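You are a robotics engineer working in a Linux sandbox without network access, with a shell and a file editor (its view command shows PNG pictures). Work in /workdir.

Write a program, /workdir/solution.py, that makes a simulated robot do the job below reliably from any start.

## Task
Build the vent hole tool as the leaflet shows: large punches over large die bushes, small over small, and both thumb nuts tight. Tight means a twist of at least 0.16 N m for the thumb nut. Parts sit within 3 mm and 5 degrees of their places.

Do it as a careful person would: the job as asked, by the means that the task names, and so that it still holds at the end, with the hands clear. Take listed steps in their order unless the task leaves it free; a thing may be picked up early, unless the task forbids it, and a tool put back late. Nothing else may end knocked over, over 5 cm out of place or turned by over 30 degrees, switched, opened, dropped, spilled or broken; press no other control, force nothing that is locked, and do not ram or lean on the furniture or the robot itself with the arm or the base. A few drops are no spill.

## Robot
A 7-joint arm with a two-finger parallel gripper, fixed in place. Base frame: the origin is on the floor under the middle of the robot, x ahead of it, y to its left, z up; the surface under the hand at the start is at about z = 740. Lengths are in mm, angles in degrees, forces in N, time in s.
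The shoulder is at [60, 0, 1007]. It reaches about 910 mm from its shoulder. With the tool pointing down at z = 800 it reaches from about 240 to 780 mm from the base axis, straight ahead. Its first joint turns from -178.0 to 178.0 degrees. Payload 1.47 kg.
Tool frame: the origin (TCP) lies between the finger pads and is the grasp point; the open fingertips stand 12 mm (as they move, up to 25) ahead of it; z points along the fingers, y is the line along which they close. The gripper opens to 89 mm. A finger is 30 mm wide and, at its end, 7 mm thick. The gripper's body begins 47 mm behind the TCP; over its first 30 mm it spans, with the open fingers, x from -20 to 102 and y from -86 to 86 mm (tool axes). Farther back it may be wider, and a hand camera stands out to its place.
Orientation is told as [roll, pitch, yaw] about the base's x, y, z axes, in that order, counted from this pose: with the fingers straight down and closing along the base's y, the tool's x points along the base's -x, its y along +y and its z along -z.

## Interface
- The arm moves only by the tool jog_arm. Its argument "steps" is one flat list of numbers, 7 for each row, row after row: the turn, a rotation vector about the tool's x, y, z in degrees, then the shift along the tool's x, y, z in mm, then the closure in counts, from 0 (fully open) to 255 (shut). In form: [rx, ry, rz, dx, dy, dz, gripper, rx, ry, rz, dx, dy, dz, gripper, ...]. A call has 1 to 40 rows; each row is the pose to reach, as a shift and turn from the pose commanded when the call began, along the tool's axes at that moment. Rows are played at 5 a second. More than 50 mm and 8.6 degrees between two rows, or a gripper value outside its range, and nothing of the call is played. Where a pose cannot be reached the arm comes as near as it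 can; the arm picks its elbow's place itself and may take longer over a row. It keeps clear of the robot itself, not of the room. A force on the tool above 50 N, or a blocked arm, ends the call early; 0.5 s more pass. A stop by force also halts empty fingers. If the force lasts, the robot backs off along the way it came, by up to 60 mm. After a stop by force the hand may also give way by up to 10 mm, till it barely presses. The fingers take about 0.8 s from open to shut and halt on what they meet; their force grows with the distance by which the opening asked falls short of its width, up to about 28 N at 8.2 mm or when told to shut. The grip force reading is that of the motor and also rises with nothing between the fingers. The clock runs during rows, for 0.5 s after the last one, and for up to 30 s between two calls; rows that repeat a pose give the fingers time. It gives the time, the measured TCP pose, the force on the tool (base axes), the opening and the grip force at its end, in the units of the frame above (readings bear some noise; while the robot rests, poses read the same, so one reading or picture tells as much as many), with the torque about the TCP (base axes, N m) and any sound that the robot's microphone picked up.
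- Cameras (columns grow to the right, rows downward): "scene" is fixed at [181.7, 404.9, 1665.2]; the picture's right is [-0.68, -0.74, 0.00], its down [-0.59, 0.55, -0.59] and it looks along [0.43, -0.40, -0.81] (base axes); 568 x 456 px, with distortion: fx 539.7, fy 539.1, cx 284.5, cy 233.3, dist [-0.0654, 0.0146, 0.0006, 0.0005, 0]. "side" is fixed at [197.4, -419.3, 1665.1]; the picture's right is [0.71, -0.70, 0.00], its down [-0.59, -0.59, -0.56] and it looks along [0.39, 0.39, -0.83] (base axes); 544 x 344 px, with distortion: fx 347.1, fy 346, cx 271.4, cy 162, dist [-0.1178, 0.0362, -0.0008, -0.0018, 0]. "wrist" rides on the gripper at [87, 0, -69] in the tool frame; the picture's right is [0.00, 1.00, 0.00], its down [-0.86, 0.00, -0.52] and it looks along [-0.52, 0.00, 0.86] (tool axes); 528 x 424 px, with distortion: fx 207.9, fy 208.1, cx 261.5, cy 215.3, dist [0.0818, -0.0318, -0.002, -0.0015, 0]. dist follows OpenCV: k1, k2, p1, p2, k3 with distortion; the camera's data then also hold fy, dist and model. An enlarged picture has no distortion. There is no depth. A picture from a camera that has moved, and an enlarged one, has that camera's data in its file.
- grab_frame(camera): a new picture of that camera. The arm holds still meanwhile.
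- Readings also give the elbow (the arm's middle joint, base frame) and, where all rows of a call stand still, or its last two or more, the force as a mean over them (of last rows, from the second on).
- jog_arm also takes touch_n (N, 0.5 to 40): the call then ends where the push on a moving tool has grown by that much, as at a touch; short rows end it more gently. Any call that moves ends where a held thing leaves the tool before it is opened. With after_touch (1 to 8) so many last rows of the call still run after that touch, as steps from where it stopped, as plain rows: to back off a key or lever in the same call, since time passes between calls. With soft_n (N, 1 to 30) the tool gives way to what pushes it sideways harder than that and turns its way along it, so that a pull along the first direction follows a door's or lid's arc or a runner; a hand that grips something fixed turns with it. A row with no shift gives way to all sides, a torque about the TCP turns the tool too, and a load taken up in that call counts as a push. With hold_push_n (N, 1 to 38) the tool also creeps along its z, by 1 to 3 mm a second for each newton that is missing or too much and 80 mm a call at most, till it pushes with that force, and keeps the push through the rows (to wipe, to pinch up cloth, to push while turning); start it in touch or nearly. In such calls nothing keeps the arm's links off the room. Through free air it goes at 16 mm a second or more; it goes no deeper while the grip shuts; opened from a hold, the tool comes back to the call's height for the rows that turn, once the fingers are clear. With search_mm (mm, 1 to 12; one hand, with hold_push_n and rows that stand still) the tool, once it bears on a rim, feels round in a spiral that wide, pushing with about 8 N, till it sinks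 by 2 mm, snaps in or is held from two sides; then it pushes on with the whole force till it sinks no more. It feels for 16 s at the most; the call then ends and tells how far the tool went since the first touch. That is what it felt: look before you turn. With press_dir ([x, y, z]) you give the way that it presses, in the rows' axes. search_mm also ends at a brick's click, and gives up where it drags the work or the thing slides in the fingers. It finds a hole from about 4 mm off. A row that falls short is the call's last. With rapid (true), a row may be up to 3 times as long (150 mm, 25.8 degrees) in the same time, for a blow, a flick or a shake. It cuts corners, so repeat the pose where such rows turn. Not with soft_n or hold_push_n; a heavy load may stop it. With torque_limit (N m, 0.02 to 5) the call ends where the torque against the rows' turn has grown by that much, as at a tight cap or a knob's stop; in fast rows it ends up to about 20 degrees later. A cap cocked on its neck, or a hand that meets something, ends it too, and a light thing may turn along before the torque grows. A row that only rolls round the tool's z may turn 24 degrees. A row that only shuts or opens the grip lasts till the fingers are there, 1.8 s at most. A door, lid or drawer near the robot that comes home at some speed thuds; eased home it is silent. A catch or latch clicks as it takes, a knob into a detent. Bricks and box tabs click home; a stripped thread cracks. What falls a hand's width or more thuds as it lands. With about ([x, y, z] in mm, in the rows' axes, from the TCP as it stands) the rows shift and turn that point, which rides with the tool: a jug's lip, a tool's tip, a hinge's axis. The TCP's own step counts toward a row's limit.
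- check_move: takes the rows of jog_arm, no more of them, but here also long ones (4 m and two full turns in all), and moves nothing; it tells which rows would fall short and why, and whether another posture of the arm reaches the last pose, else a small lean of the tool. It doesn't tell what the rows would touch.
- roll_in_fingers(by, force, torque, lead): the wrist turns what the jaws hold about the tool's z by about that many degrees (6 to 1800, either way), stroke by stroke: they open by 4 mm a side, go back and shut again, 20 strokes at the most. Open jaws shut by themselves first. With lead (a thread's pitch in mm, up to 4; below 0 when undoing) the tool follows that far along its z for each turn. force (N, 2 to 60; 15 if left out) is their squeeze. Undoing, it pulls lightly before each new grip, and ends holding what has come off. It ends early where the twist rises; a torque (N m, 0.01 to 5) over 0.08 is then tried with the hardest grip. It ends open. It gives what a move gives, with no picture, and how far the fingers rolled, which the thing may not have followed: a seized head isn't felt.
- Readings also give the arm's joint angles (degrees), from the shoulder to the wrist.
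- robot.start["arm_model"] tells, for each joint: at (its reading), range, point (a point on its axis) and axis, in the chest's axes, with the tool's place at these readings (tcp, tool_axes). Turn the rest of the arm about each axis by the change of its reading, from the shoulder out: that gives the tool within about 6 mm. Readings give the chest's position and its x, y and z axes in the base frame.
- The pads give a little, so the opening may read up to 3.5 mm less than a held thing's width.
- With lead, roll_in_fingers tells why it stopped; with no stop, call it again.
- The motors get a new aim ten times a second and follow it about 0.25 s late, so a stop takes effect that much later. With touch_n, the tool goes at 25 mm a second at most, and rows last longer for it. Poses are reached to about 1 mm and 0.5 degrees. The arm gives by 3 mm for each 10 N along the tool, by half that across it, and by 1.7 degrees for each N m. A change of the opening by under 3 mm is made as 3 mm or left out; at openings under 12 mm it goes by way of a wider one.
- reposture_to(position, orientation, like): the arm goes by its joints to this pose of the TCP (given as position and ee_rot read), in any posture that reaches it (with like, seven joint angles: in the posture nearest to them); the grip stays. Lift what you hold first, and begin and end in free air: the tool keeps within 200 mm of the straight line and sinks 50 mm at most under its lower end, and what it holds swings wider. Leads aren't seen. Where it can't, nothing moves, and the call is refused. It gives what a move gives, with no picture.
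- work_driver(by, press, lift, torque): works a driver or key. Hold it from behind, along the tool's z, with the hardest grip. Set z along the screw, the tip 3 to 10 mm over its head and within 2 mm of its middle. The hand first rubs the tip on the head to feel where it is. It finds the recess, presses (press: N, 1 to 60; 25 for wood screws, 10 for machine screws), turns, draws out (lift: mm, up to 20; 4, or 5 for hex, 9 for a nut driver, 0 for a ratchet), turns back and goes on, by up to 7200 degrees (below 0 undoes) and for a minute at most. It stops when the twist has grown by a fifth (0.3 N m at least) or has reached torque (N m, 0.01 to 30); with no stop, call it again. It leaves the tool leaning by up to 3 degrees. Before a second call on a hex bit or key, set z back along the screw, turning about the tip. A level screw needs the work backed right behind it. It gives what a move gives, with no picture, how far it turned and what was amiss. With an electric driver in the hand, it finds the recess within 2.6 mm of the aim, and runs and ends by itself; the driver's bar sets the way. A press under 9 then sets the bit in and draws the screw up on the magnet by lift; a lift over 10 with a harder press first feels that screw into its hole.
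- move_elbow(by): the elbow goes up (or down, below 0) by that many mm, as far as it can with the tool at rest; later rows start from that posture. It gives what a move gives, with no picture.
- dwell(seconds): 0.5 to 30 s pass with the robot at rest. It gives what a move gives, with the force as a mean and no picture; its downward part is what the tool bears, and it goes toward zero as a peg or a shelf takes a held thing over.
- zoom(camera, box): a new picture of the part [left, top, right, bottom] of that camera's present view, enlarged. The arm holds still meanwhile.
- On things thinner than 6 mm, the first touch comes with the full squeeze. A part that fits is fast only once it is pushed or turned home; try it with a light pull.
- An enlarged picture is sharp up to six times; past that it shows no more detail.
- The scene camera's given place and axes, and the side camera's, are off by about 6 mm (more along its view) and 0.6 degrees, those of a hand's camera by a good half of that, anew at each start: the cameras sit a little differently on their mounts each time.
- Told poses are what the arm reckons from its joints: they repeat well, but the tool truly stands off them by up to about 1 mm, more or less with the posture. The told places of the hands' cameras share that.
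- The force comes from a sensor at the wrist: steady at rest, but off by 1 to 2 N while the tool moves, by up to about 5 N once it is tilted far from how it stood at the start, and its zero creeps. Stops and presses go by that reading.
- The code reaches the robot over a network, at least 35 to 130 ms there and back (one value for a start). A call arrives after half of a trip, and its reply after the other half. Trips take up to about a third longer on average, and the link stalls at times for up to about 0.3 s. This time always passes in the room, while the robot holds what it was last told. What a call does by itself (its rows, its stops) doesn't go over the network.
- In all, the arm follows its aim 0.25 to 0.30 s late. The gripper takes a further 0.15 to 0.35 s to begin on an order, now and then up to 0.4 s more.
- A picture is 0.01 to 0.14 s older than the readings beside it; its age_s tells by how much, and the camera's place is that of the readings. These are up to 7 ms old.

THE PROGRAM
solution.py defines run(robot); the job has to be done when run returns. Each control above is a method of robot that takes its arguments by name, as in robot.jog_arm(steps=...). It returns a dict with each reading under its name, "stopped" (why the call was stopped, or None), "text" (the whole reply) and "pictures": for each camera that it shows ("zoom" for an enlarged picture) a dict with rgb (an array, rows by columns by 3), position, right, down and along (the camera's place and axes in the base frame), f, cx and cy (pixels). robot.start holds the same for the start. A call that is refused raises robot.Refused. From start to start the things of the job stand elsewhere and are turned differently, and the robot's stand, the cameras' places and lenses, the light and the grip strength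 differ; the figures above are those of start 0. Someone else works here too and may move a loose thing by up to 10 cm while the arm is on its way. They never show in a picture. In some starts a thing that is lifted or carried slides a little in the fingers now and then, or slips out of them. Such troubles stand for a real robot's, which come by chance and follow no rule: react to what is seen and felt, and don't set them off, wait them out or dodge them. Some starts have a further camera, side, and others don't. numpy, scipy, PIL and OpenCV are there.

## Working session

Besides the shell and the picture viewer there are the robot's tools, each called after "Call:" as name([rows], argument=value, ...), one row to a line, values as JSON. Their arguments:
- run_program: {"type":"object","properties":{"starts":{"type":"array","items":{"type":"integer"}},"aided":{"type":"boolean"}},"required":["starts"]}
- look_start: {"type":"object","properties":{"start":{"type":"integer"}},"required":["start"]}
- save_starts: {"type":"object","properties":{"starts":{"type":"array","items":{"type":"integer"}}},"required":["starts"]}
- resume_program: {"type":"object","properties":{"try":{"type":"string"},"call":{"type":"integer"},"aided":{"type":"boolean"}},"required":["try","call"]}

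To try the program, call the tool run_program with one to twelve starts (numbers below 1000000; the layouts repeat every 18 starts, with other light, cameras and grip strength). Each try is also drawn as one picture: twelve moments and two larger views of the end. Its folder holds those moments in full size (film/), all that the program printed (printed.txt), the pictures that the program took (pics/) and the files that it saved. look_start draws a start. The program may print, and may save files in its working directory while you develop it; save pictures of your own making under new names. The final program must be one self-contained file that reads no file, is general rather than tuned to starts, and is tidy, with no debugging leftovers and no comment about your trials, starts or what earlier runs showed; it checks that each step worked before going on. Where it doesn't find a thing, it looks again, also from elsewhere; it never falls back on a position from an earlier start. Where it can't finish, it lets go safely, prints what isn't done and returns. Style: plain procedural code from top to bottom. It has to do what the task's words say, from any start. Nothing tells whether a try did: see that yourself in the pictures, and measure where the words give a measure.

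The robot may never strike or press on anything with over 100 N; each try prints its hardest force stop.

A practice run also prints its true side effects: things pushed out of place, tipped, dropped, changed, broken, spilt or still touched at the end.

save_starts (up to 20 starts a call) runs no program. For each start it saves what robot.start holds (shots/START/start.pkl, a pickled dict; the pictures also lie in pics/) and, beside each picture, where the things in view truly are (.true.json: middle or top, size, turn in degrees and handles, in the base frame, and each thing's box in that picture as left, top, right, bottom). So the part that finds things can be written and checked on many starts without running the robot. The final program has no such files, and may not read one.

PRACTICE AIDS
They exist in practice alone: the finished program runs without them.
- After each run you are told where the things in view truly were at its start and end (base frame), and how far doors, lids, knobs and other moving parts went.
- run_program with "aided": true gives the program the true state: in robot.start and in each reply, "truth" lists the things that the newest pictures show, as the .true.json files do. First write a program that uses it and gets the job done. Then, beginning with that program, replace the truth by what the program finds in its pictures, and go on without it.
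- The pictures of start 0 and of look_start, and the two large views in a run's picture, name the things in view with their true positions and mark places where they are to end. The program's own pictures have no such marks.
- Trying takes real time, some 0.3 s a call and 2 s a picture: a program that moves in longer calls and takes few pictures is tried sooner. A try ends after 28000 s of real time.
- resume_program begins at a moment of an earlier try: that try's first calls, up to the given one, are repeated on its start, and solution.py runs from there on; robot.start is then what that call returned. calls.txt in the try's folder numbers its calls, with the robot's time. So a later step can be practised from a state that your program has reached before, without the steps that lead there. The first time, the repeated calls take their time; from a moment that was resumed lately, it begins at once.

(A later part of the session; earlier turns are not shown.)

```bash
cd /workdir; cat src/30_vision.py src/35_models.py
```

```text
# ---------------------------------------------------------------- edges in pictures

def camera_of(view, mount=None):
    """Place and axes of the camera; mount is the measured shift and turn of it on its bracket."""
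    mount = arm["mount"] if mount is None else mount
    p, axes = view["tool"]
    nominal = axes @ MOUNT_AXES
    return p + axes @ MOUNT_AT + nominal @ mount[:3], nominal @ cv2.Rodrigues(np.radians(mount[3:]))[0]


def project(view, points, mount=None):
    eye, axes = camera_of(view, mount)
    q = (points - eye) @ axes
    return q[..., :2] / np.maximum(q[..., 2:], 1.0) * view["f"] + view["centre"]


def sample(image, uv):
    flat = np.clip(uv.reshape(-1, 2), -1e4, 1e4).astype(np.float32)
    padded = np.resize(flat, (-(-len(flat) // 256), 256, 2))
    values = cv2.remap(image, padded, None, cv2.INTER_LINEAR, borderMode=cv2.BORDER_CONSTANT)
    return values.reshape(-1, *image.shape[2:])[:len(flat)].reshape(uv.shape[:-1] + image.shape[2:])


def open_area(view):
    """1 where the picture isn't covered by the hand itself."""
    if "open" not in view:
        mask = np.zeros(view["rgb"].shape[:2], np.uint8)
        p, axes = view["tool"]
        for low, high in hand_boxes(view["gap"])[:-3]:
            corners = np.array(np.meshgrid(*zip(low - 1.5, high + 1.5))).reshape(3, -1).T
            corners[:, 2] = np.maximum(corners[:, 2], -75.0)
            hull = cv2.convexHull(np.clip(project(view, p + corners @ axes.T), -2e4, 2e4).astype(np.int32))
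            cv2.fillConvexPoly(mask, hull, 1)
        mask[:3], mask[-3:], mask[:, :3], mask[:, -3:] = 1, 1, 1, 1
        view["open"] = 1.0 - mask.astype(np.float32)
    return view["open"]


def smooth(view):
    if "smooth" not in view:
        view["smooth"] = cv2.GaussianBlur(view["rgb"].astype(np.float32), (0, 0), 0.8)
    return view["smooth"]


def hue_of(pixels):
    logs = np.log(pixels + 6.0)
    return logs - logs.mean(-1, keepdims=True)


def edge_field(image):
    """Edge strength, 0 to 1 and the same in light and shade, times (cos, sin) of twice the edge's angle."""
    gx, gy = cv2.Sobel(image, -1, 1, 0) / 8, cv2.Sobel(image, -1, 0, 1) / 8
    field = np.dstack([(gx * gx - gy * gy).sum(2), 2 * (gx * gy).sum(2)])
    field /= ((cv2.GaussianBlur(image.mean(2), (0, 0), 2.0) + 20.0) ** 2)[..., None]
    return field / (np.linalg.norm(field, axis=2, keepdims=True) + 0.06 ** 2)


def edge_match(view, uv, normal):
    """How well the picture's edges lie along model edges with these normals, and which of them are in sight."""
    if "edges" not in view:
        view["edges"] = edge_field(smooth(view))
    a, b = normal[..., 0], normal[..., 1]
    field, seen = sample(view["edges"], uv), sample(open_area(view), uv)
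    return seen * (field[..., 0] * (a * a - b * b) + field[..., 1] * 2 * a * b), seen


def project_edges(view, points, tangents):
    uv = project(view, points)
    step = project(view, points + 0.2 * tangents) - uv
    return uv, step[..., ::-1] * [-1, 1] / (np.linalg.norm(step, axis=-1, keepdims=True) + 1e-9)


def best_overlay(view, uv, normal, reach, sizes):
    """The model's edges, shifted and scaled as a whole to where they match the picture best."""
    steps = np.arange(-reach, reach + 1.0, 1.5)
    shifts = np.stack(np.meshgrid(steps, steps), -1).reshape(-1, 1, 2)
    scaled = [uv.mean(0) + size * (uv - uv.mean(0)) for size in sizes]
    scores = np.array([edge_match(view, shape[::2] + shifts, normal[::2])[0].sum(1) for shape in scaled])
    size, shift = np.unravel_index(scores.argmax(), scores.shape)
    edge = scaled[size] + shifts[shift]
    return edge, sample(open_area(view), edge)


def nearest_edges(view, uv, normal, reach):
    """For each model point: the picture's edge next to it and a weight."""
    offsets = np.arange(-np.ceil(reach) - 1, np.ceil(reach) + 1.1, 0.5)
    profile = sample(smooth(view), uv[:, None] + offsets[None, :, None] * normal[:, None])
    slope = np.linalg.norm(profile[:, 2:] - profile[:, :-2], axis=2) / (profile.mean((1, 2))[:, None] + 15.0)
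    left, middle, right, offsets = slope[:, :-2], slope[:, 1:-1], slope[:, 2:], offsets[2:-2]
    merit = np.minimum(middle, 0.2) * ((middle >= left) & (middle >= right)) * np.exp(-(offsets / reach) ** 2)
    pick = (np.arange(len(uv)), merit.argmax(1))
    left, middle, right = left[pick], middle[pick], right[pick]
    found = offsets[pick[1]] + np.clip(0.25 * (left - right) / np.minimum(left - 2 * middle + right, -1e-6), -0.5, 0.5)
    seen = np.minimum(sample(open_area(view), uv - reach * normal), sample(open_area(view), uv + reach * normal)) > 0.99
    return uv + found[:, None] * normal, np.clip((middle - 0.025) / 0.1, 0, 1) * seen * (merit[pick] > 0)


def fit_edges(views, outline, place, start, reaches, calibrate=False):
    """Adjusts the values that place a model until its outline lies on the pictures' edges.

    outline(eye) gives the model's edges as seen from a point in its own frame, place(values) gives
    its origin and axes, reaches tell how far (mm) edges are sought in each round. Beyond 5 mm the
    outline is sought as a whole.
    """
    values, n = np.array(start, float), len(start)
    for reach in reaches:
        origin, axes = place(values)
        pairs = []
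        for view in views:
            eye = camera_of(view)[0]
            points, tangents = outline((eye - origin) @ axes)
            scale = view["f"] / np.linalg.norm(eye - origin)
            uv, normal = project_edges(view, origin + points @ axes.T, tangents @ axes.T)
            if reach > 5.0:
                edge, weight = best_overlay(view, uv, normal, reach * scale, np.linspace(0.96, 1.04, 9) if calibrate else [1.0])
            else:
                edge, weight = nearest_edges(view, uv, normal, max(reach * scale, 1.5))
            keep = weight > 0
            pairs.append((view, points[keep], edge[keep], normal[keep] * (weight[keep] / scale ** 0.5)[:, None]))
        if sum(len(pair[1]) for pair in pairs) < 12:
            break

        def misfit(x):
            origin, axes = place(x[:n])
            mount = x[n:] if calibrate else None
            terms = [((project(view, origin + points @ axes.T, mount) - edge) * normal).sum(1)
                     for view, points, edge, normal in pairs]
            return np.concatenate(terms + [0.02 * (x - first)])

        first = np.r_[values, arm["mount"]] if calibrate else values
        step = least_squares(lambda change: misfit(first + change), np.zeros(len(first)), loss="cauchy",
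                             f_scale=max(0.4 * reach, 0.2), max_nfev=8).x
        values = (first + step)[:n]
        if calibrate:
            arm["mount"] = (first + step)[n:]
    return values


def support(views, outline, origin, axes):
    """The share of a placed model's outline that the pictures bear out; -1 if none shows it."""
    total, count = 0.0, 0.0
    for view in views:
        points, tangents = outline((camera_of(view)[0] - origin) @ axes)
        match, seen = edge_match(view, *project_edges(view, origin + points @ axes.T, tangents @ axes.T))
        if seen.mean() > 0.2:
            total, count = total + match.sum(), count + seen.sum()
    return total / count if count else -1.0


def views_of(views, p):
    return [view for view in views if sample(open_area(view), project(view, p[None]))[0] > 0.5]


# ---------------------------------------------------------------- searching a level plane

def flattened(views, z, corner, shape, cell):
    """Each picture laid on the plane at height z, rows along x and columns along y: (window, pixels, valid)."""
    for view in views:
        eye, axes = camera_of(view)
        lens = np.array([[view["f"], 0, view["centre"][0]], [0, view["f"], view["centre"][1]], [0, 0, 1]])
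        warp = lens @ axes.T @ np.column_stack([[0, cell, 0], [cell, 0, 0], at_height(corner, z) - eye])
        flags = cv2.INTER_LINEAR | cv2.WARP_INVERSE_MAP
        seen = cv2.erode(cv2.warpPerspective(open_area(view), warp, shape[::-1], flags=flags), np.ones((5, 5)))
        seen *= warp[2, 0] * np.arange(shape[1]) + warp[2, 1] * np.arange(shape[0])[:, None] + warp[2, 2] > 20
        x, y, w, h = cv2.boundingRect((seen > 0).astype(np.uint8))
        if w and h:
            blur = 0.4 * cell * view["f"] / abs(eye[2] - z)
            source = cv2.GaussianBlur(smooth(view), (0, 0), blur) if blur > 0.7 else smooth(view)
            flat = cv2.warpPerspective(source, warp @ [[1, 0, x], [0, 1, y], [0, 0, 1]], (w, h), flags=flags)
            yield np.s_[y:y + h, x:x + w], flat, seen[y:y + h, x:x + w]


def plane_mean(views, z, region, measure):
    """The mean over the pictures of what measure makes of them on the plane at height z."""
    total, weight = None, np.zeros(region[1], np.float32)
    for window, flat, seen in flattened(views, z, *region):
        values = measure(flat) * seen[..., None]
        if total is None:
            total = np.zeros(region[1] + values.shape[2:], np.float32)
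        total[window] += values
        weight[window] += seen
    return np.zeros(region[1] + (2,), np.float32) if total is None else total / np.maximum(weight, 1.0)[..., None]


def off_table(image):
    """0 where a picture has the table's hue, in light or shade, and 1 where it has another."""
    off = np.linalg.norm(hue_of(cv2.GaussianBlur(image, (0, 0), 1.0)) - world["hue"], axis=2, keepdims=True)
    return np.clip((off - 0.012) / 0.025, 0.0, 1.0)


def plane_match(field, points, tangents, cell):
    """The match of a flat outline with a plane's edge field, for every place of the outline's origin."""
    half = int(np.abs(points[:, :2]).max() / cell) + 3
    kernel = np.zeros((2 * half + 1, 2 * half + 1, 2), np.float32)
    a, b = tangents[:, 1], tangents[:, 0]
    low = np.floor(points[:, :2] / cell).astype(int)
    part = points[:, :2] / cell - low
    for i, j in ((0, 0), (0, 1), (1, 0), (1, 1)):
        share = np.abs(1 - i - part[:, 0]) * np.abs(1 - j - part[:, 1]) / len(points)
        np.add.at(kernel, (low[:, 0] + half + i, low[:, 1] + half + j), np.c_[b * b - a * a, -2 * a * b] * share[:, None])
    return sum(cv2.filter2D(field[..., k], -1, kernel[..., k], borderType=cv2.BORDER_CONSTANT) for k in (0, 1))


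def peaks(score, count, apart):
    score, found = score.copy(), []
    for _ in range(count):
        i, j = np.unravel_index(score.argmax(), score.shape)
        found.append((i, j, score[i, j]))
        score[max(i - apart, 0):i + apart + 1, max(j - apart, 0):j + apart + 1] = -1
    return found


# ---------------------------------------------------------------- outlines of the things

def ring(x, r, z, count=None):
    angle = np.linspace(0, 2 * np.pi, count or int(16 + 3 * r), endpoint=False)
    c, s = np.cos(angle), np.sin(angle)
    return np.c_[x + r * c, r * s, np.full(len(c), z)], np.c_[-s, c, 0 * c]


def segment(a, b, spacing=2.0):
    a, b = np.array(a, float), np.array(b, float)
    length = np.linalg.norm(b - a)
    count = max(int(length / spacing), 2)
    return a + np.outer((np.arange(count) + 0.5) / count, b - a), np.tile((b - a) / length, (count, 1))


def flanks(x, r, low, high, eye, spacing=2.0):
    """The two contour lines of an upright cylinder."""
    toward = np.arctan2(eye[1], eye[0] - x)
    spread = np.arccos(min(r / max(np.hypot(eye[0] - x, eye[1]), 1e-6), 1.0))
    feet = [(x + r * np.cos(a), r * np.sin(a)) for a in (toward - spread, toward + spread)]
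    return [segment((*foot, low), (*foot, high), spacing) for foot in feet]


def joined(pieces):
    return np.vstack([p for p, _ in pieces]), np.vstack([t for _, t in pieces])


def cylinder_outline(r, low, high, chamfers, eye, bore, inner_edges):
    """What shows of a chamfered cylinder: its contour and, with inner_edges, the near rim of the end in view."""
    sight = eye - [0, 0, (low + high) / 2]
    side_on = np.hypot(*sight[:2]) / np.linalg.norm(sight)
    pieces = []
    if side_on * (high - low) > 2.5 and np.hypot(*sight[:2]) > 2 * r:
        pieces += flanks(0.0, r, low + chamfers[0], high - chamfers[1], eye, 1.5 / side_on)
    for z, outward, chamfer in ((low, -1.0, chamfers[0]), (high, 1.0, chamfers[1])):
        points, tangents = ring(0.0, r, z - outward * chamfer)
        near = ((eye - points)[:, :2] * points[:, :2]).sum(1) / r > 0.12 * np.linalg.norm(sight)
        if outward * (eye[2] - z) <= 0:
            pieces.append((points[near], tangents[near]))
            continue
        shown = ~near | (inner_edges and chamfer != 0.5 and side_on < 0.95)
        pieces.append((points[shown], tangents[shown]))
        if inner_edges and chamfer and side_on < 0.95:
            pieces.append((ring(0.0, r - chamfer, z, len(points))[0][near], tangents[near]))
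        if bore and side_on < 0.95:
            pieces.append(ring(0.0, bore, z, 48))
    points, tangents = joined(pieces)
    across_sight = np.abs(tangents @ sight) < 0.88 * np.linalg.norm(sight)
    return points[across_sight | (tangents[:, 2] != 0)], tangents[across_sight | (tangents[:, 2] != 0)]


def round_outline(kind, eye):
    shape = ROUND[kind]
    r, h, chamfer = shape["r"], shape["h"], shape["chamfer"]
    if "shank" not in shape:
        return cylinder_outline(r, 0.0, h, (chamfer, chamfer), eye, shape["bore"], True)
    neck = h - shape["head"]
    points, tangents = cylinder_outline(shape["shank"], 0.0, neck, (shape["point"], 0.0), eye, shape["bore"], shape["bore"] > 0)
    shown = points[:, 2] < neck
    if eye[2] > neck:
        crossing = points + (eye - points) * ((neck - points[:, 2]) / (eye[2] - points[:, 2]))[:, None]
        shown &= np.hypot(crossing[:, 0], crossing[:, 1]) > r + 0.5
    return joined([(points[shown], tangents[shown]),
                   cylinder_outline(r, neck, h, (0.3, chamfer), eye, shape["bore"] * (eye[2] > neck), shape["bore"] > 0)])


def oblong_top(kind):
    shape = OBLONG[kind]
    x, y, h = shape["l"] / 2, shape["w"] / 2, shape["h"]
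    corners = [(-x, -y, h), (x, -y, h), (x, y, h), (-x, y, h)]
    sides = [segment(corners[k - 1], corners[k], 4.0 if k % 2 else 1.5) for k in range(4)]
    return joined(sides + [ring(at, r, h - depth) for at, r, depth in shape["holes"]])


def base_outline(eye):
    pieces = [oblong_top("base")]
    for x in (-POST, POST):
        pieces += flanks(x, 5.95, 40.0, POST_SHOULDER - 2, eye, 3.0) + [ring(x, 3.0, POST_TIP)]
        pieces += flanks(x, 3.95, POST_SHOULDER + 3, POST_TIP - 2, eye)
    return joined(pieces)


def leaflet_outline():
    """The sheet's lower edge and sides, and the upright lines that frame its lowest drawings."""
    def on_sheet(x, s):
        return x, -s * np.sin(LEAFLET_LEAN), 2.0 + s * np.cos(LEAFLET_LEAN)
    half = LEAFLET_WIDTH / 2
    return joined([segment(on_sheet(-half, 0), on_sheet(half, 0), 8.0)]
                  + [segment(on_sheet(x, 3), on_sheet(x, 90), 3.0) for x in (-half, half)])


def outline_of(kind):
    if kind in ROUND:
        return lambda eye: round_outline(kind, eye)
    if kind == "base":
        return base_outline
    fixed = leaflet_outline() if kind == "leaflet" else oblong_top(kind)
    return lambda eye: fixed


def yawed(yaw):
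    return np.column_stack([heading(yaw), heading(yaw + 90), UP])


def neck_of(kind):
    """The height at which a round part's widest piece begins."""
    return ROUND[kind]["h"] - ROUND[kind].get("head", ROUND[kind]["h"])


def pose_of(thing):
    """Origin (middle of the foot) and axes of a thing. A lying round part points its top along its yaw."""
    kind, yaw = thing["kind"], thing["yaw"]
    if thing["inverted"]:
        return top_of(thing), yawed(yaw) * [1.0, -1.0, -1.0]
    if not thing["lying"]:
        return spot(thing), yawed(yaw)
    shape = ROUND[kind]
    foot = shape["shank"] if "punch" in kind else shape["r"]
    rise = np.arctan2(shape["r"] - foot, neck_of(kind))
    axis, across = np.cos(rise) * heading(yaw) + np.sin(rise) * UP, heading(yaw + 90)
    origin = spot(thing) + np.cos(rise) * (foot * UP - shape["h"] / 2 * heading(yaw))
    return origin, np.column_stack([np.cross(across, axis), across, axis])


def spot(thing):
    return np.array([thing["x"], thing["y"], thing["z"]])


def height_of(thing):
    if thing["kind"] in ROUND:
        return 2 * ROUND[thing["kind"]]["r"] if thing["lying"] else ROUND[thing["kind"]]["h"]
    return OBLONG[thing["kind"]]["h"] if thing["kind"] in OBLONG else 0.0


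def width_of(kind):
    return 2 * ROUND[kind]["r"] if kind in ROUND else OBLONG[kind]["w"]


def top_of(thing):
    return spot(thing) + height_of(thing) * UP


def new_thing(kind, x, y, yaw=0.0, lying=False, z=TABLE):
    return {"kind": kind, "x": float(x), "y": float(y), "z": z, "yaw": float(yaw), "lying": lying,
            "inverted": False, "support": 0.0, "kinds": {kind: 1.0}}


def refine(views, thing, reaches, calibrate=False, free_height=False):
    """Fits a thing's place to the pictures and notes how well they bear it out."""
    names = ["x", "y"] + ["yaw"] * (thing["kind"] not in ROUND) + ["z"] * free_height
    outline = outline_of(thing["kind"])
    values = fit_edges(views, outline, lambda v: pose_of({**thing, **dict(zip(names, v))}),
                       [thing[name] for name in names], reaches, calibrate)
    thing.update(zip(names, values))
    thing["support"] = support(views, outline, *pose_of(thing))
    return thing


def solids_of(thing):
    """A thing as boxes and cylinders: (origin, axes, half sizes, is a cylinder about its z)."""
    origin, axes = pose_of(thing)
    kind = thing["kind"]

    def solid(centre, half, is_round=False, turn=np.eye(3)):
        return origin + axes @ np.array(centre, float), axes @ turn, np.array(half, float), is_round

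    if kind in ROUND:
        shape = ROUND[kind]
        return [solid((0, 0, shape["h"] / 2), (shape["r"], shape["r"], shape["h"] / 2), True)]
    if kind == "leaflet":
        back, high = LEAFLET_SLANT * np.sin(LEAFLET_LEAN), LEAFLET_SLANT * np.cos(LEAFLET_LEAN)
        half = (LEAFLET_WIDTH / 2 + 3, 5, LEAFLET_SLANT / 2 + 3)
        return [solid((0, -back / 2, high / 2), half, turn=Rotation.from_rotvec([LEAFLET_LEAN, 0, 0]).as_matrix()),
                solid((0, -back, high / 4), (LEAFLET_WIDTH / 2 + 3, back / 2, high / 4))]
    shape = OBLONG[kind]
    solids = [solid((0, 0, shape["h"] / 2), (shape["l"] / 2, shape["w"] / 2, shape["h"] / 2))]
    if kind == "base":
        solids.append(solid((0, 0, 4.5), (123, 12, 4.5)))
        solids += [solid((x, 0, POST_TIP / 2), (6, 6, POST_TIP / 2), True) for x in (-POST, POST)]
    return solids


def distance_to(solid, points):
    """Signed distance of points from a solid."""
    origin, axes, half, is_round = solid
    q = np.abs((points - origin) @ axes)
    if is_round:
        excess = np.stack([np.hypot(q[..., 0], q[..., 1]) - half[0], q[..., 2] - half[2]], -1)
    else:
        excess = q - half
    return np.linalg.norm(np.maximum(excess, 0), axis=-1) + np.minimum(excess.max(-1), 0)


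def distance_from(things, points):
    gaps = [distance_to(solid, points) for thing in things for solid in solids_of(thing)]
    return np.min(gaps, axis=0) if gaps else np.full(points.shape[:-1], 1e3)
```

```bash
cd /workdir; cat src/40_find.py src/50_world.py
```

```text
# ---------------------------------------------------------------- finding the things

def region_about(p, half, cell):
    return np.array([p[0] - half, p[1] - half]), (int(2 * half / cell),) * 2, cell


def whole_table(cell):
    return np.array([200.0, -700.0]), (int(780 / cell), int(1560 / cell)), cell


def colour_seen(views, points):
    """Redness and yellowness of a patch, relative to the table's colour; glare is discounted."""
    tints = []
    for view in views:
        uv = project(view, points)
        seen = sample(open_area(view), uv) > 0.99
        if seen.mean() > 0.5:
            if "table" not in view:
                pixels = smooth(view)[::6, ::6][open_area(view)[::6, ::6] > 0]
                plain = pixels[np.ptp(pixels, axis=1) < 0.35 * pixels.max(1)]
                view["table"] = np.median(plain if len(plain) > 50 else pixels, axis=0) + 4.0
            r, g, b = (np.median(sample(smooth(view), uv[seen]), axis=0) + 4.0) / view["table"]
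            tints.append((np.log(r / g), np.log(g / b)))
    return max(tints, key=lambda tint: np.hypot(*tint)) if tints else None


def table_hue(views, base):
    points = spot(base) + ring(0.0, 170.0, 0.0)[0]
    pixels = [sample(smooth(view), uv)[sample(open_area(view), uv) > 0.99] for view in views for uv in [project(view, points)]]
    return np.median(hue_of(np.vstack(pixels)), axis=0)


def colour_of(views, thing):
    origin, axes = pose_of(thing)
    if thing["kind"] not in ROUND:
        points = segment((-70, 13, height_of(thing)), (70, 13, height_of(thing)), 5.0)[0]
    elif thing["lying"]:
        shape = ROUND[thing["kind"]]
        points = np.vstack([segment((-0.8 * shape["r"], side * shape["r"], neck_of(thing["kind"]) + 1),
                                    (-0.8 * shape["r"], side * shape["r"], shape["h"] - 1), 1.0)[0] for side in (-0.5, 0.0, 0.5)])
    else:
        shape = ROUND[thing["kind"]]
        points = ring(0.0, (shape["r"] + shape["bore"]) / 2, shape["h"])[0]
    tint = colour_seen(views, origin + points @ axes.T)
    thing["tint"] = tint  #DBG
    if tint is None:
        return None
    redness, yellowness = tint
    if yellowness < -0.2 and redness < -0.15:
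        return "blue"
    if redness > 0.3 and redness > 1.3 * yellowness:
        return "red"
    return "yellow" if yellowness > 0.25 else "grey"


def find_oblong(views, kind, region, others=()):
    """The best place of the base, the rack or a bar in a region, or None."""
    corner, shape, cell = region
    field = plane_mean(views, TABLE + OBLONG[kind]["h"], region, edge_field)
    points, tangents = oblong_top(kind)
    guesses = []
    for yaw in np.arange(0.0, 180.0, 3.0):
        score = plane_match(field, points @ yawed(yaw).T, tangents @ yawed(yaw).T, cell)
        guesses += [(value, *(corner + cell * np.array([i, j])), yaw) for i, j, value in peaks(score, 3, int(40 / cell))]
    found = []
    for _, x, y, yaw in sorted(guesses, reverse=True):
        p = np.array([x, y, TABLE + 5])
        if len(found) < 6 and distance_from(others, p) > 10 and all(np.hypot(x - t["x"], y - t["y"]) > 12 for t in found):
            shown = views_of(views, p + 70 * heading(yaw)) + views_of(views, p - 70 * heading(yaw))
            shown = [view for view in views if any(view is other for other in shown)]
            found += [refine(shown, new_thing(kind, x, y, yaw + turn), (5.0, 2.5, 1.2)) for turn in (0, 180)]
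    if kind == "striker bar":
        found = [thing for thing in found if colour_of(views, thing) == "blue"]
    best = max(found, key=lambda thing: thing["support"], default=None)
    dbg("oblong", kind, [(round(t["x"]), round(t["y"]), round(t["yaw"]), round(float(t["support"]), 2)) for t in found])  #DBG
    return best if best and best["support"] > (0.25 if kind == "base" else 0.4) else None


def find_leaflet(views, others):
    corner, _, cell = region = whole_table(3.0)
    field = plane_mean(views, TABLE + 2.0, region, edge_field)
    points, tangents = segment((-LEAFLET_WIDTH / 2, 0, 0), (LEAFLET_WIDTH / 2, 0, 0), 3.0)
    guesses = []
    for yaw in np.arange(30.0, 170.0, 1.0):
        score = plane_match(field, points @ yawed(yaw).T, tangents @ yawed(yaw).T, cell)
        score[:int((600 - corner[0]) / cell)] = 0
        guesses += [(value, *(corner + cell * np.array([i, j])), yaw) for i, j, value in peaks(score, 3, 3)]
    points, tangents = leaflet_outline()
    tried = []
    for _, x, y, yaw in sorted(guesses, reverse=True)[:40]:
        origins = np.array([x, y, TABLE]) + np.outer(np.arange(-120.0, 121.0, 1.5), heading(yaw))
        placed, along = origins[:, None] + points @ yawed(yaw).T, tangents @ yawed(yaw).T
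        match, seen = np.sum([edge_match(view, *project_edges(view, placed, along)) for view in views], axis=0)
        score = (match / np.maximum(seen, 1.0)).mean(1)
        tried.append((score.max(), *origins[score.argmax(), :2], yaw))
    found = [refine(views, new_thing("leaflet", x, y, yaw), (3.0, 1.5)) for _, x, y, yaw in sorted(tried, reverse=True)[:4]]
    dbg("leaflet", [(round(t["x"]), round(t["y"]), round(t["yaw"]), round(float(t["support"]), 2)) for t in found], np.array(sorted(tried, reverse=True)[:4])[:, 0])  #DBG
    found = [thing for thing in found if thing["support"] > 0.3 and distance_from(others, spot(thing)) > 20]
    return max(found, key=lambda thing: thing["support"], default=None)


def hidden_by(things, eye, p):
    return distance_from(things, p + np.outer(np.arange(4.0, 300.0, 3.0), (eye - p) / np.linalg.norm(eye - p))).min() < 0


def top_circles(kind):
    part = ROUND[kind]
    return joined([ring(0.0, part["r"] - 0.3, 0.0, 60)] + ([ring(0.0, part["bore"], 0.0, 40)] if part["bore"] else []))


def find_standing(views, others):
    """The round parts that stand on the table clear of the other things, the surest first."""
    corner, _, cell = region = whole_table(1.0)
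    fields = {h: plane_mean(views, TABLE + h, region, edge_field) for h in {part["h"] for part in ROUND.values()}}
    fitted = []
    for kind, part in ROUND.items():
        for i, j, value in peaks(plane_match(fields[part["h"]], *top_circles(kind), cell), 40, 8):
            thing = new_thing(kind, *(corner + cell * np.array([i, j])))
            if (value > 0.22 and 200 < radius(spot(thing)) < 920
                    and distance_from(others, spot(thing) + 2 * UP) > 0.7 * part.get("shank", part["r"])):
                shown = [v for v in views_of(views, top_of(thing)) if not hidden_by(others, camera_of(v)[0], top_of(thing))]
                if shown and colour_of(shown, thing) == part["colour"]:
                    fitted.append(refine(shown, thing, (1.2, 0.6)))
    found = []
    for thing in sorted(fitted, key=lambda thing: -thing["support"]):
        shown = views_of(views, top_of(thing))
        taken = [other for other in found if np.hypot(thing["x"] - other["x"], thing["y"] - other["y"]) < 15
                 or np.mean([apart_in(view, thing, other) < 7 for view in shown] or [1]) > 0.4]
        if thing["support"] > 0.36 and not taken:
            thing["kinds"] = {}
            found.append(thing)
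        for other in taken or [thing]:
            other["kinds"].setdefault(thing["kind"], thing["support"])
    return found


def find_standing_on(views, kind, base, others):
    """The likeliest places of a part that stands on the work or in it, at any height."""
    corner, _, cell = region = region_about(spot(base), 120.0, 1.0)
    part, guesses = ROUND[kind], []
    for z in np.arange(TABLE + 10.0, TABLE + POST_TIP + 2.0, 3.0):
        field = plane_mean(views, z + part["h"], region, edge_field)
        for i, j, value in peaks(plane_match(field, *top_circles(kind), cell), 6, 6):
            thing = new_thing(kind, *(corner + cell * np.array([i, j])), z=z)
            waist = spot(thing) + ring(0.0, part["r"] - 1.0, part["h"] - min(part["h"] / 2, 7.0))[0]
            if distance_from(others, waist).min() > 0.5 and distance_from(others, spot(thing) + ring(0.0, 6.0, 0.0)[0]).min() < 4.0:
                guesses.append(dict(thing, support=value))
    guesses = [thing for thing in sorted(guesses, key=lambda thing: -thing["support"])[:12]
               if colour_of(views, thing) == part["colour"]]
    return [refine(views, thing, (2.0, 1.2, 0.6), free_height=True) for thing in guesses[:5]]


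def lying_pattern(kind, yaw, cell):
    """A lying part from above: its edges, with lines along its shaded side, and a filter for the area it covers."""
    shape, neck = ROUND[kind], neck_of(kind)
    origin, axes = pose_of(new_thing(kind, 0.0, 0.0, yaw, True))
    r, low, high = (shape["shank"], 0.0, neck) if "punch" in kind else (shape["r"], neck, shape["h"])
    lines = [segment((-r, side * r, low + 2), (-r, side * r, high - 2), 1.5) for side in (-0.5, -0.2, 0.2, 0.5)]
    points, tangents = joined([round_outline(kind, (1e4 * UP - origin) @ axes)] + lines)
    tangents = (tangents @ axes.T)[:, :2]
    steps = cell * np.arange(-int(27 / cell), int(27 / cell) + 1)
    along, across, _ = (np.dstack(np.meshgrid(steps, steps, 0.0, indexing="ij")) @ yawed(yaw)).transpose(2, 0, 1)
    half_width = np.where(along + shape["h"] / 2 < neck, shape.get("shank", 0.0), shape["r"])
    outside = np.maximum(np.abs(across) - half_width, np.abs(along) - shape["h"] / 2)
    area, rim = np.clip(-outside, 0.0, 3.0), np.clip(2.5 - np.abs(outside - 2.5), 0.0, 1.0)
    return (origin + points @ axes.T, tangents / np.linalg.norm(tangents, axis=1, keepdims=True),
            np.float32(area / area.sum() - rim / rim.sum()))


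def find_lying(views, kind, z, region, others, count):
    """The likeliest places in a region of a part that lies on its side, on the table or on a face at height z."""
    corner, shape, cell = region
    r = ROUND[kind]["r"]
    cells = np.dstack(np.meshgrid(*(corner[k] + cell * np.arange(shape[k]) for k in (0, 1)), z, indexing="ij"))
    if z == TABLE:
        possible = distance_from(others, cells + 3.0 * UP) > 3.0
    else:
        possible = (distance_from(others, cells + r * UP) > 3.0) & (distance_from(others, cells) < 3.0)
    field, cover = plane_mean(views, z + r, region, edge_field), plane_mean(views, z + r, region, off_table)[..., 0]
    best, best_yaw = np.zeros(shape), np.zeros(shape)
    for yaw in np.arange(0.0, 360.0 if neck_of(kind) else 180.0, 4.0 if cell < 1.0 else 12.0):
        points, tangents, area = lying_pattern(kind, yaw, cell)
        score = plane_match(field, points, tangents, cell)
        if z == TABLE:
            score = 0.5 * score + 0.5 * cv2.filter2D(cover, -1, area)
        best_yaw[score > best], best = yaw, np.maximum(best, score)
    found = [dict(new_thing(kind, *cells[i, j, :2], best_yaw[i, j], True, z), support=value)
             for i, j, value in peaks(best * possible, count, int(15 / cell))]
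    return [thing for thing in found if thing["support"] > 0.25 and colour_of(views, thing) == ROUND[kind]["colour"]]


def apart_in(view, thing, other):
    """How far (mm) the top of one part lies from the axis of another, as a picture shows them."""
    line = project(view, spot(other) + np.outer(np.linspace(0, height_of(other), 6), UP))
    scale = view["f"] / np.linalg.norm(camera_of(view)[0] - top_of(thing))
    return np.linalg.norm(line - project(view, top_of(thing)), axis=1).min() / scale


# ---------------------------------------------------------------- learning the table

def survey(robot):
    """Pictures of the whole table from a row of places high above it, other ones each time."""
    arm["tag"] = "survey"  #DBG
    shift = (0.0, 7.0, -7.0, 3.0, -11.0)[world["surveys"] % 5]
    world["surveys"] += 1
    angles = np.array([-40.0, -20.0, 0.0, 20.0, 40.0, 58.0]) + shift
    views = []
    for angle in angles if bearing(arm["aim"][0]) < 10 else angles[::-1]:
        travel(robot, polar(570.0 - 3.0 * abs(shift), angle, 1065.0), angle, 21.0)
        if arm["grip"] > 0:
            set_gap(robot, FULL_GAP)
        for reach, side in ((470.0, 0.0), (790.0, -120.0), (790.0, 120.0)):
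            views.append(take_view(robot, polar(reach, angle, TABLE) + side * heading(angle + 90), 2.1))
    return views


def calibrate(robot, base):
    """Measures how the camera sits on the hand from several looks at the base, and with it the base's place."""
    arm["tag"] = "calib"  #DBG
    middle = top_of(base) + 20 * UP
    out = bearing(middle)
    along = out + (base["yaw"] - out) % 180.0
    views = []
    for yaw, tilt, distance in ((along - 180, 0, None), (along - 180, 27, 300), (out, 31, 340), (out, 5, 260),
                                (along, 27, 300), (along, 0, None)):
        p = pose_to_view(middle, yaw, tilt, distance) if distance else at_height(middle, 900.0)
        if reachable(p, yaw, tilt):
            travel(robot, p, yaw, tilt)
            views.append(take_view(robot, middle + (0 if distance else 25) * heading(yaw), 2.3 if distance else 1.9))
    refine(views, base, (14.0,), calibrate=True)
    refine(views, base, (6.0, 2.5, 1.5, 0.8, 0.5), calibrate=True, free_height=True)
    dbg("base", brief(base), arm["mount"])  #DBG
    base["z"] = TABLE
    return base["support"] > 0.45


def view_from_above(robot, thing, tilt_wanted=25.0, turn_wanted=0.0):
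    """An enlarged picture of a thing from a quarter of a metre away."""
    target, out = top_of(thing), bearing(spot(thing))
    solids = solids_near(target)
    ways = [(tilt, turn) for tilt in np.arange(9.0, 58.0, 8.0) for turn in np.arange(-90.0, 91.0, 22.5)]
    ways.sort(key=lambda way: abs(way[0] - tilt_wanted) + 0.1 * abs(way[1] - turn_wanted))
    for tilt, turn in ways:
        p = pose_to_view(target, out + turn, tilt, 250.0)
        if reachable(p, out + turn, tilt) and clearance(hand_points(89), p, tool_axes(out + turn, tilt), solids, 20.0) >= 20.0:
            travel(robot, p, out + turn, tilt)
            break
    return take_view(robot, target, 2.0 if thing["kind"] not in ROUND else 4.5 if thing["lying"] else 6.0)


def look_closely(robot, thing):
    """Looks at a loose part from above and fits its kind and place. False if it isn't there."""
    arm["tag"] = "look " + thing["kind"]  #DBG
    kind, view = thing["kind"], view_from_above(robot, thing, 31.0 if thing["lying"] else 25.0)
    if thing["lying"]:
        rivals = find_lying([view], kind, thing["z"], region_about(spot(thing), 40.0, 0.5), world["fixed"] + world["built"], 3)
        rivals = [rival for rival in rivals if np.linalg.norm(spot(rival) - spot(thing)) < 20.0] or [dict(thing, support=0.0)]
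    elif kind in OBLONG:
        rivals = [refine([view], dict(thing, yaw=thing["yaw"] + turn), (8.0, 3.0, 1.5, 0.8, 0.5)) for turn in (0.0, 180.0)]
    else:
        alike = [other for other in ROUND if other == kind or ROUND[other]["colour"] == ROUND[kind]["colour"] and thing["z"] == TABLE]
        rivals = [refine([view], dict(thing, kind=other, inverted=False), (8.0, 1.5, 0.8, 0.5)) for other in alike]
    best = max(rivals, key=lambda rival: rival["support"] + thing["kinds"].get(rival["kind"], 0.25))
    if best["kind"] == "thumb nut" and not best["lying"]:
        collar = ring(0.0, ROUND["thumb nut"]["shank"], ROUND["thumb nut"]["h"])
        best["inverted"] = support([view], lambda eye: collar, *pose_of(best)) > 0.25
        dbg(" collar %.2f" % support([view], lambda eye: collar, *pose_of(dict(best, inverted=False))))  #DBG
    dbg(" look", brief(thing), "->", [brief(t) for t in sorted(rivals, key=lambda t: (t is not best, -t["support"]))[:2]])  #DBG
    thing.update(best, kinds={best["kind"]: best["support"]})
    return thing["support"] > 0.45


def is_seated(robot, seat, turns=(None, -45.0, 45.0)):
    """Looks at a seat from where the hand is and, if that leaves doubt, from farther off."""
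    arm["tag"] = "seated " + seat["kind"]  #DBG
    for turn in turns:
        view = view_of_part(robot, seat["kind"], *pose_of(seat)) if turn is None else view_from_above(robot, seat, 9.0, turn)
        seen = refine([view], dict(seat), (6.0, 1.0, 0.5))
        dbg(" seated", turn, spot(seen) - spot(seat), "s%.2f" % seen["support"])  #DBG
        if seen["support"] > 0.35 and np.linalg.norm(spot(seen) - spot(seat)) < 2.0:
            return True
    return False


def is_short(kind):
    return sum(thing["kind"] == kind for thing in all_things()) < (2 if kind in ROUND else 1)


def seek_part(robot, kind, views, views_of_work, doubtful):
    """Looks closely at the likeliest places of a part that isn't plainly standing on the table, until it is found."""
    base = world["base"]
    places = [dict(thing) for thing in doubtful if kind in thing["kinds"] and distance_from(all_things(), spot(thing) + 2 * UP) > 4.0]
    places += find_lying(views, kind, TABLE, whole_table(1.5), all_things(), 12)
    if views_of_work:
        places += find_standing_on(views_of_work, kind, base, all_things())
        for z in {top_of(thing)[2] for thing in [base] + world["built"]}:
            places += find_lying(views_of_work, kind, z, region_about(spot(base), 135.0, 1.0), all_things(), 3)

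    def promise(thing):
        in_vain = sum(np.linalg.norm(spot(thing) - place) < 10.0 for place in world["empty"])
        far = min([np.linalg.norm((spot(thing) - place)[:2]) for place in world["falls"]] or [0.0])
        return thing["support"] - 0.15 * in_vain - 0.0004 * far

    dbg("seek", kind, [brief(t)[len(t["kind"]):] for t in sorted(places, key=promise)[::-1][:6]])  #DBG
    for _ in range(min(len(places), 6)):
        thing = max(places, key=promise)
        places.remove(thing)
        seats = [seat for seat in world["seats"] if seat["kind"] == kind != "thumb nut" and seat not in world["built"]
                 and not thing["lying"] and np.linalg.norm(spot(seat) - spot(thing)) < 2.2]
        if distance_from(world["loose"], spot(thing) + 2 * UP) < 3.0:
            continue
        if not look_closely(robot, thing):
            world["empty"].append(spot(thing))
        elif seats:
            world["built"].append(seats[0])
        else:
            world["loose"].append(thing)
        if not is_short(kind):
            return


def check_work(robot):
    """After a fall: pictures of the work. Sleeves may have been knocked off, and a bar may have dropped into place."""
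    arm["tag"] = "work"  #DBG
    views = [view_from_above(robot, world["base"], tilt, turn) for tilt, turn in ((9.0, -67.5), (33.0, 0.0), (9.0, 67.5))]
    for seat in world["seats"]:
        covered = distance_from(world["built"], top_of(seat) + 3.0 * UP) < 0
        if "sleeve" in seat["kind"] and seat in world["built"] and not covered and not is_seated(robot, seat, (-45.0, 45.0)):
            world["built"].remove(seat)
        if seat["kind"] in OBLONG and is_short(seat["kind"]) and is_seated(robot, seat, (-45.0, 45.0)):
            world["built"].append(seat)
    return views


def take_stock(robot, views):
    """Finds the rack, the leaflet and all loose parts in the pictures of a survey, and looks for those that it misses."""
    world["fixed"], world["loose"] = [world["base"]], []
    for kind in ("rack", "punch guide", "striker bar"):
        thing = is_short(kind) and find_oblong(views, kind, whole_table(3.0), all_things())
        world["fixed" if kind == "rack" else "loose"] += [thing] if thing else []
    world["leaflet"] = world["leaflet"] or find_leaflet(views, all_things())
    world["fixed"] += [world["leaflet"]] if world["leaflet"] else []
    standing = find_standing(views, all_things())
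    world["loose"] += [thing for thing in standing if thing["support"] > 0.55]
    doubtful = [thing for thing in standing if thing["support"] <= 0.55]
    views_of_work = world["falls"] and any(is_short(kind) for kind in (*ROUND, *OBLONG)) and check_work(robot)
    for kind in filter(is_short, ROUND):
        seek_part(robot, kind, views, views_of_work, doubtful)
    world["loose"] += [thing for thing in doubtful if distance_from(all_things(), spot(thing) + 2 * UP) > 8.0]
    world["known"] = True
    dbg("stock", [brief(t) for t in world["fixed"] + world["loose"]])  #DBG


def learn_table(robot):
    """Finds the base, measures the camera's mount on it and takes stock. False if the base isn't found."""
    for _ in range(3):
        views = survey(robot)
        base = find_oblong(views, "base", whole_table(3.0))
        if base:
            world["fixed"] = [thing for thing in (base, find_leaflet(views, [base])) if thing]
            if calibrate(robot, base):
                world["base"], world["hue"] = base, table_hue(views, base)
                take_stock(robot, views)
                return True
            arm["mount"] = np.zeros(6)
    return False


def brief(t): return "%s %.1f,%.1f,%.1f y%.1f%s s%.2f" % (t["kind"], t["x"], t["y"], t["z"], t["yaw"], " LYING" * t["lying"] + " INV" * int(t["inverted"]), t["support"])  #DBG
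```

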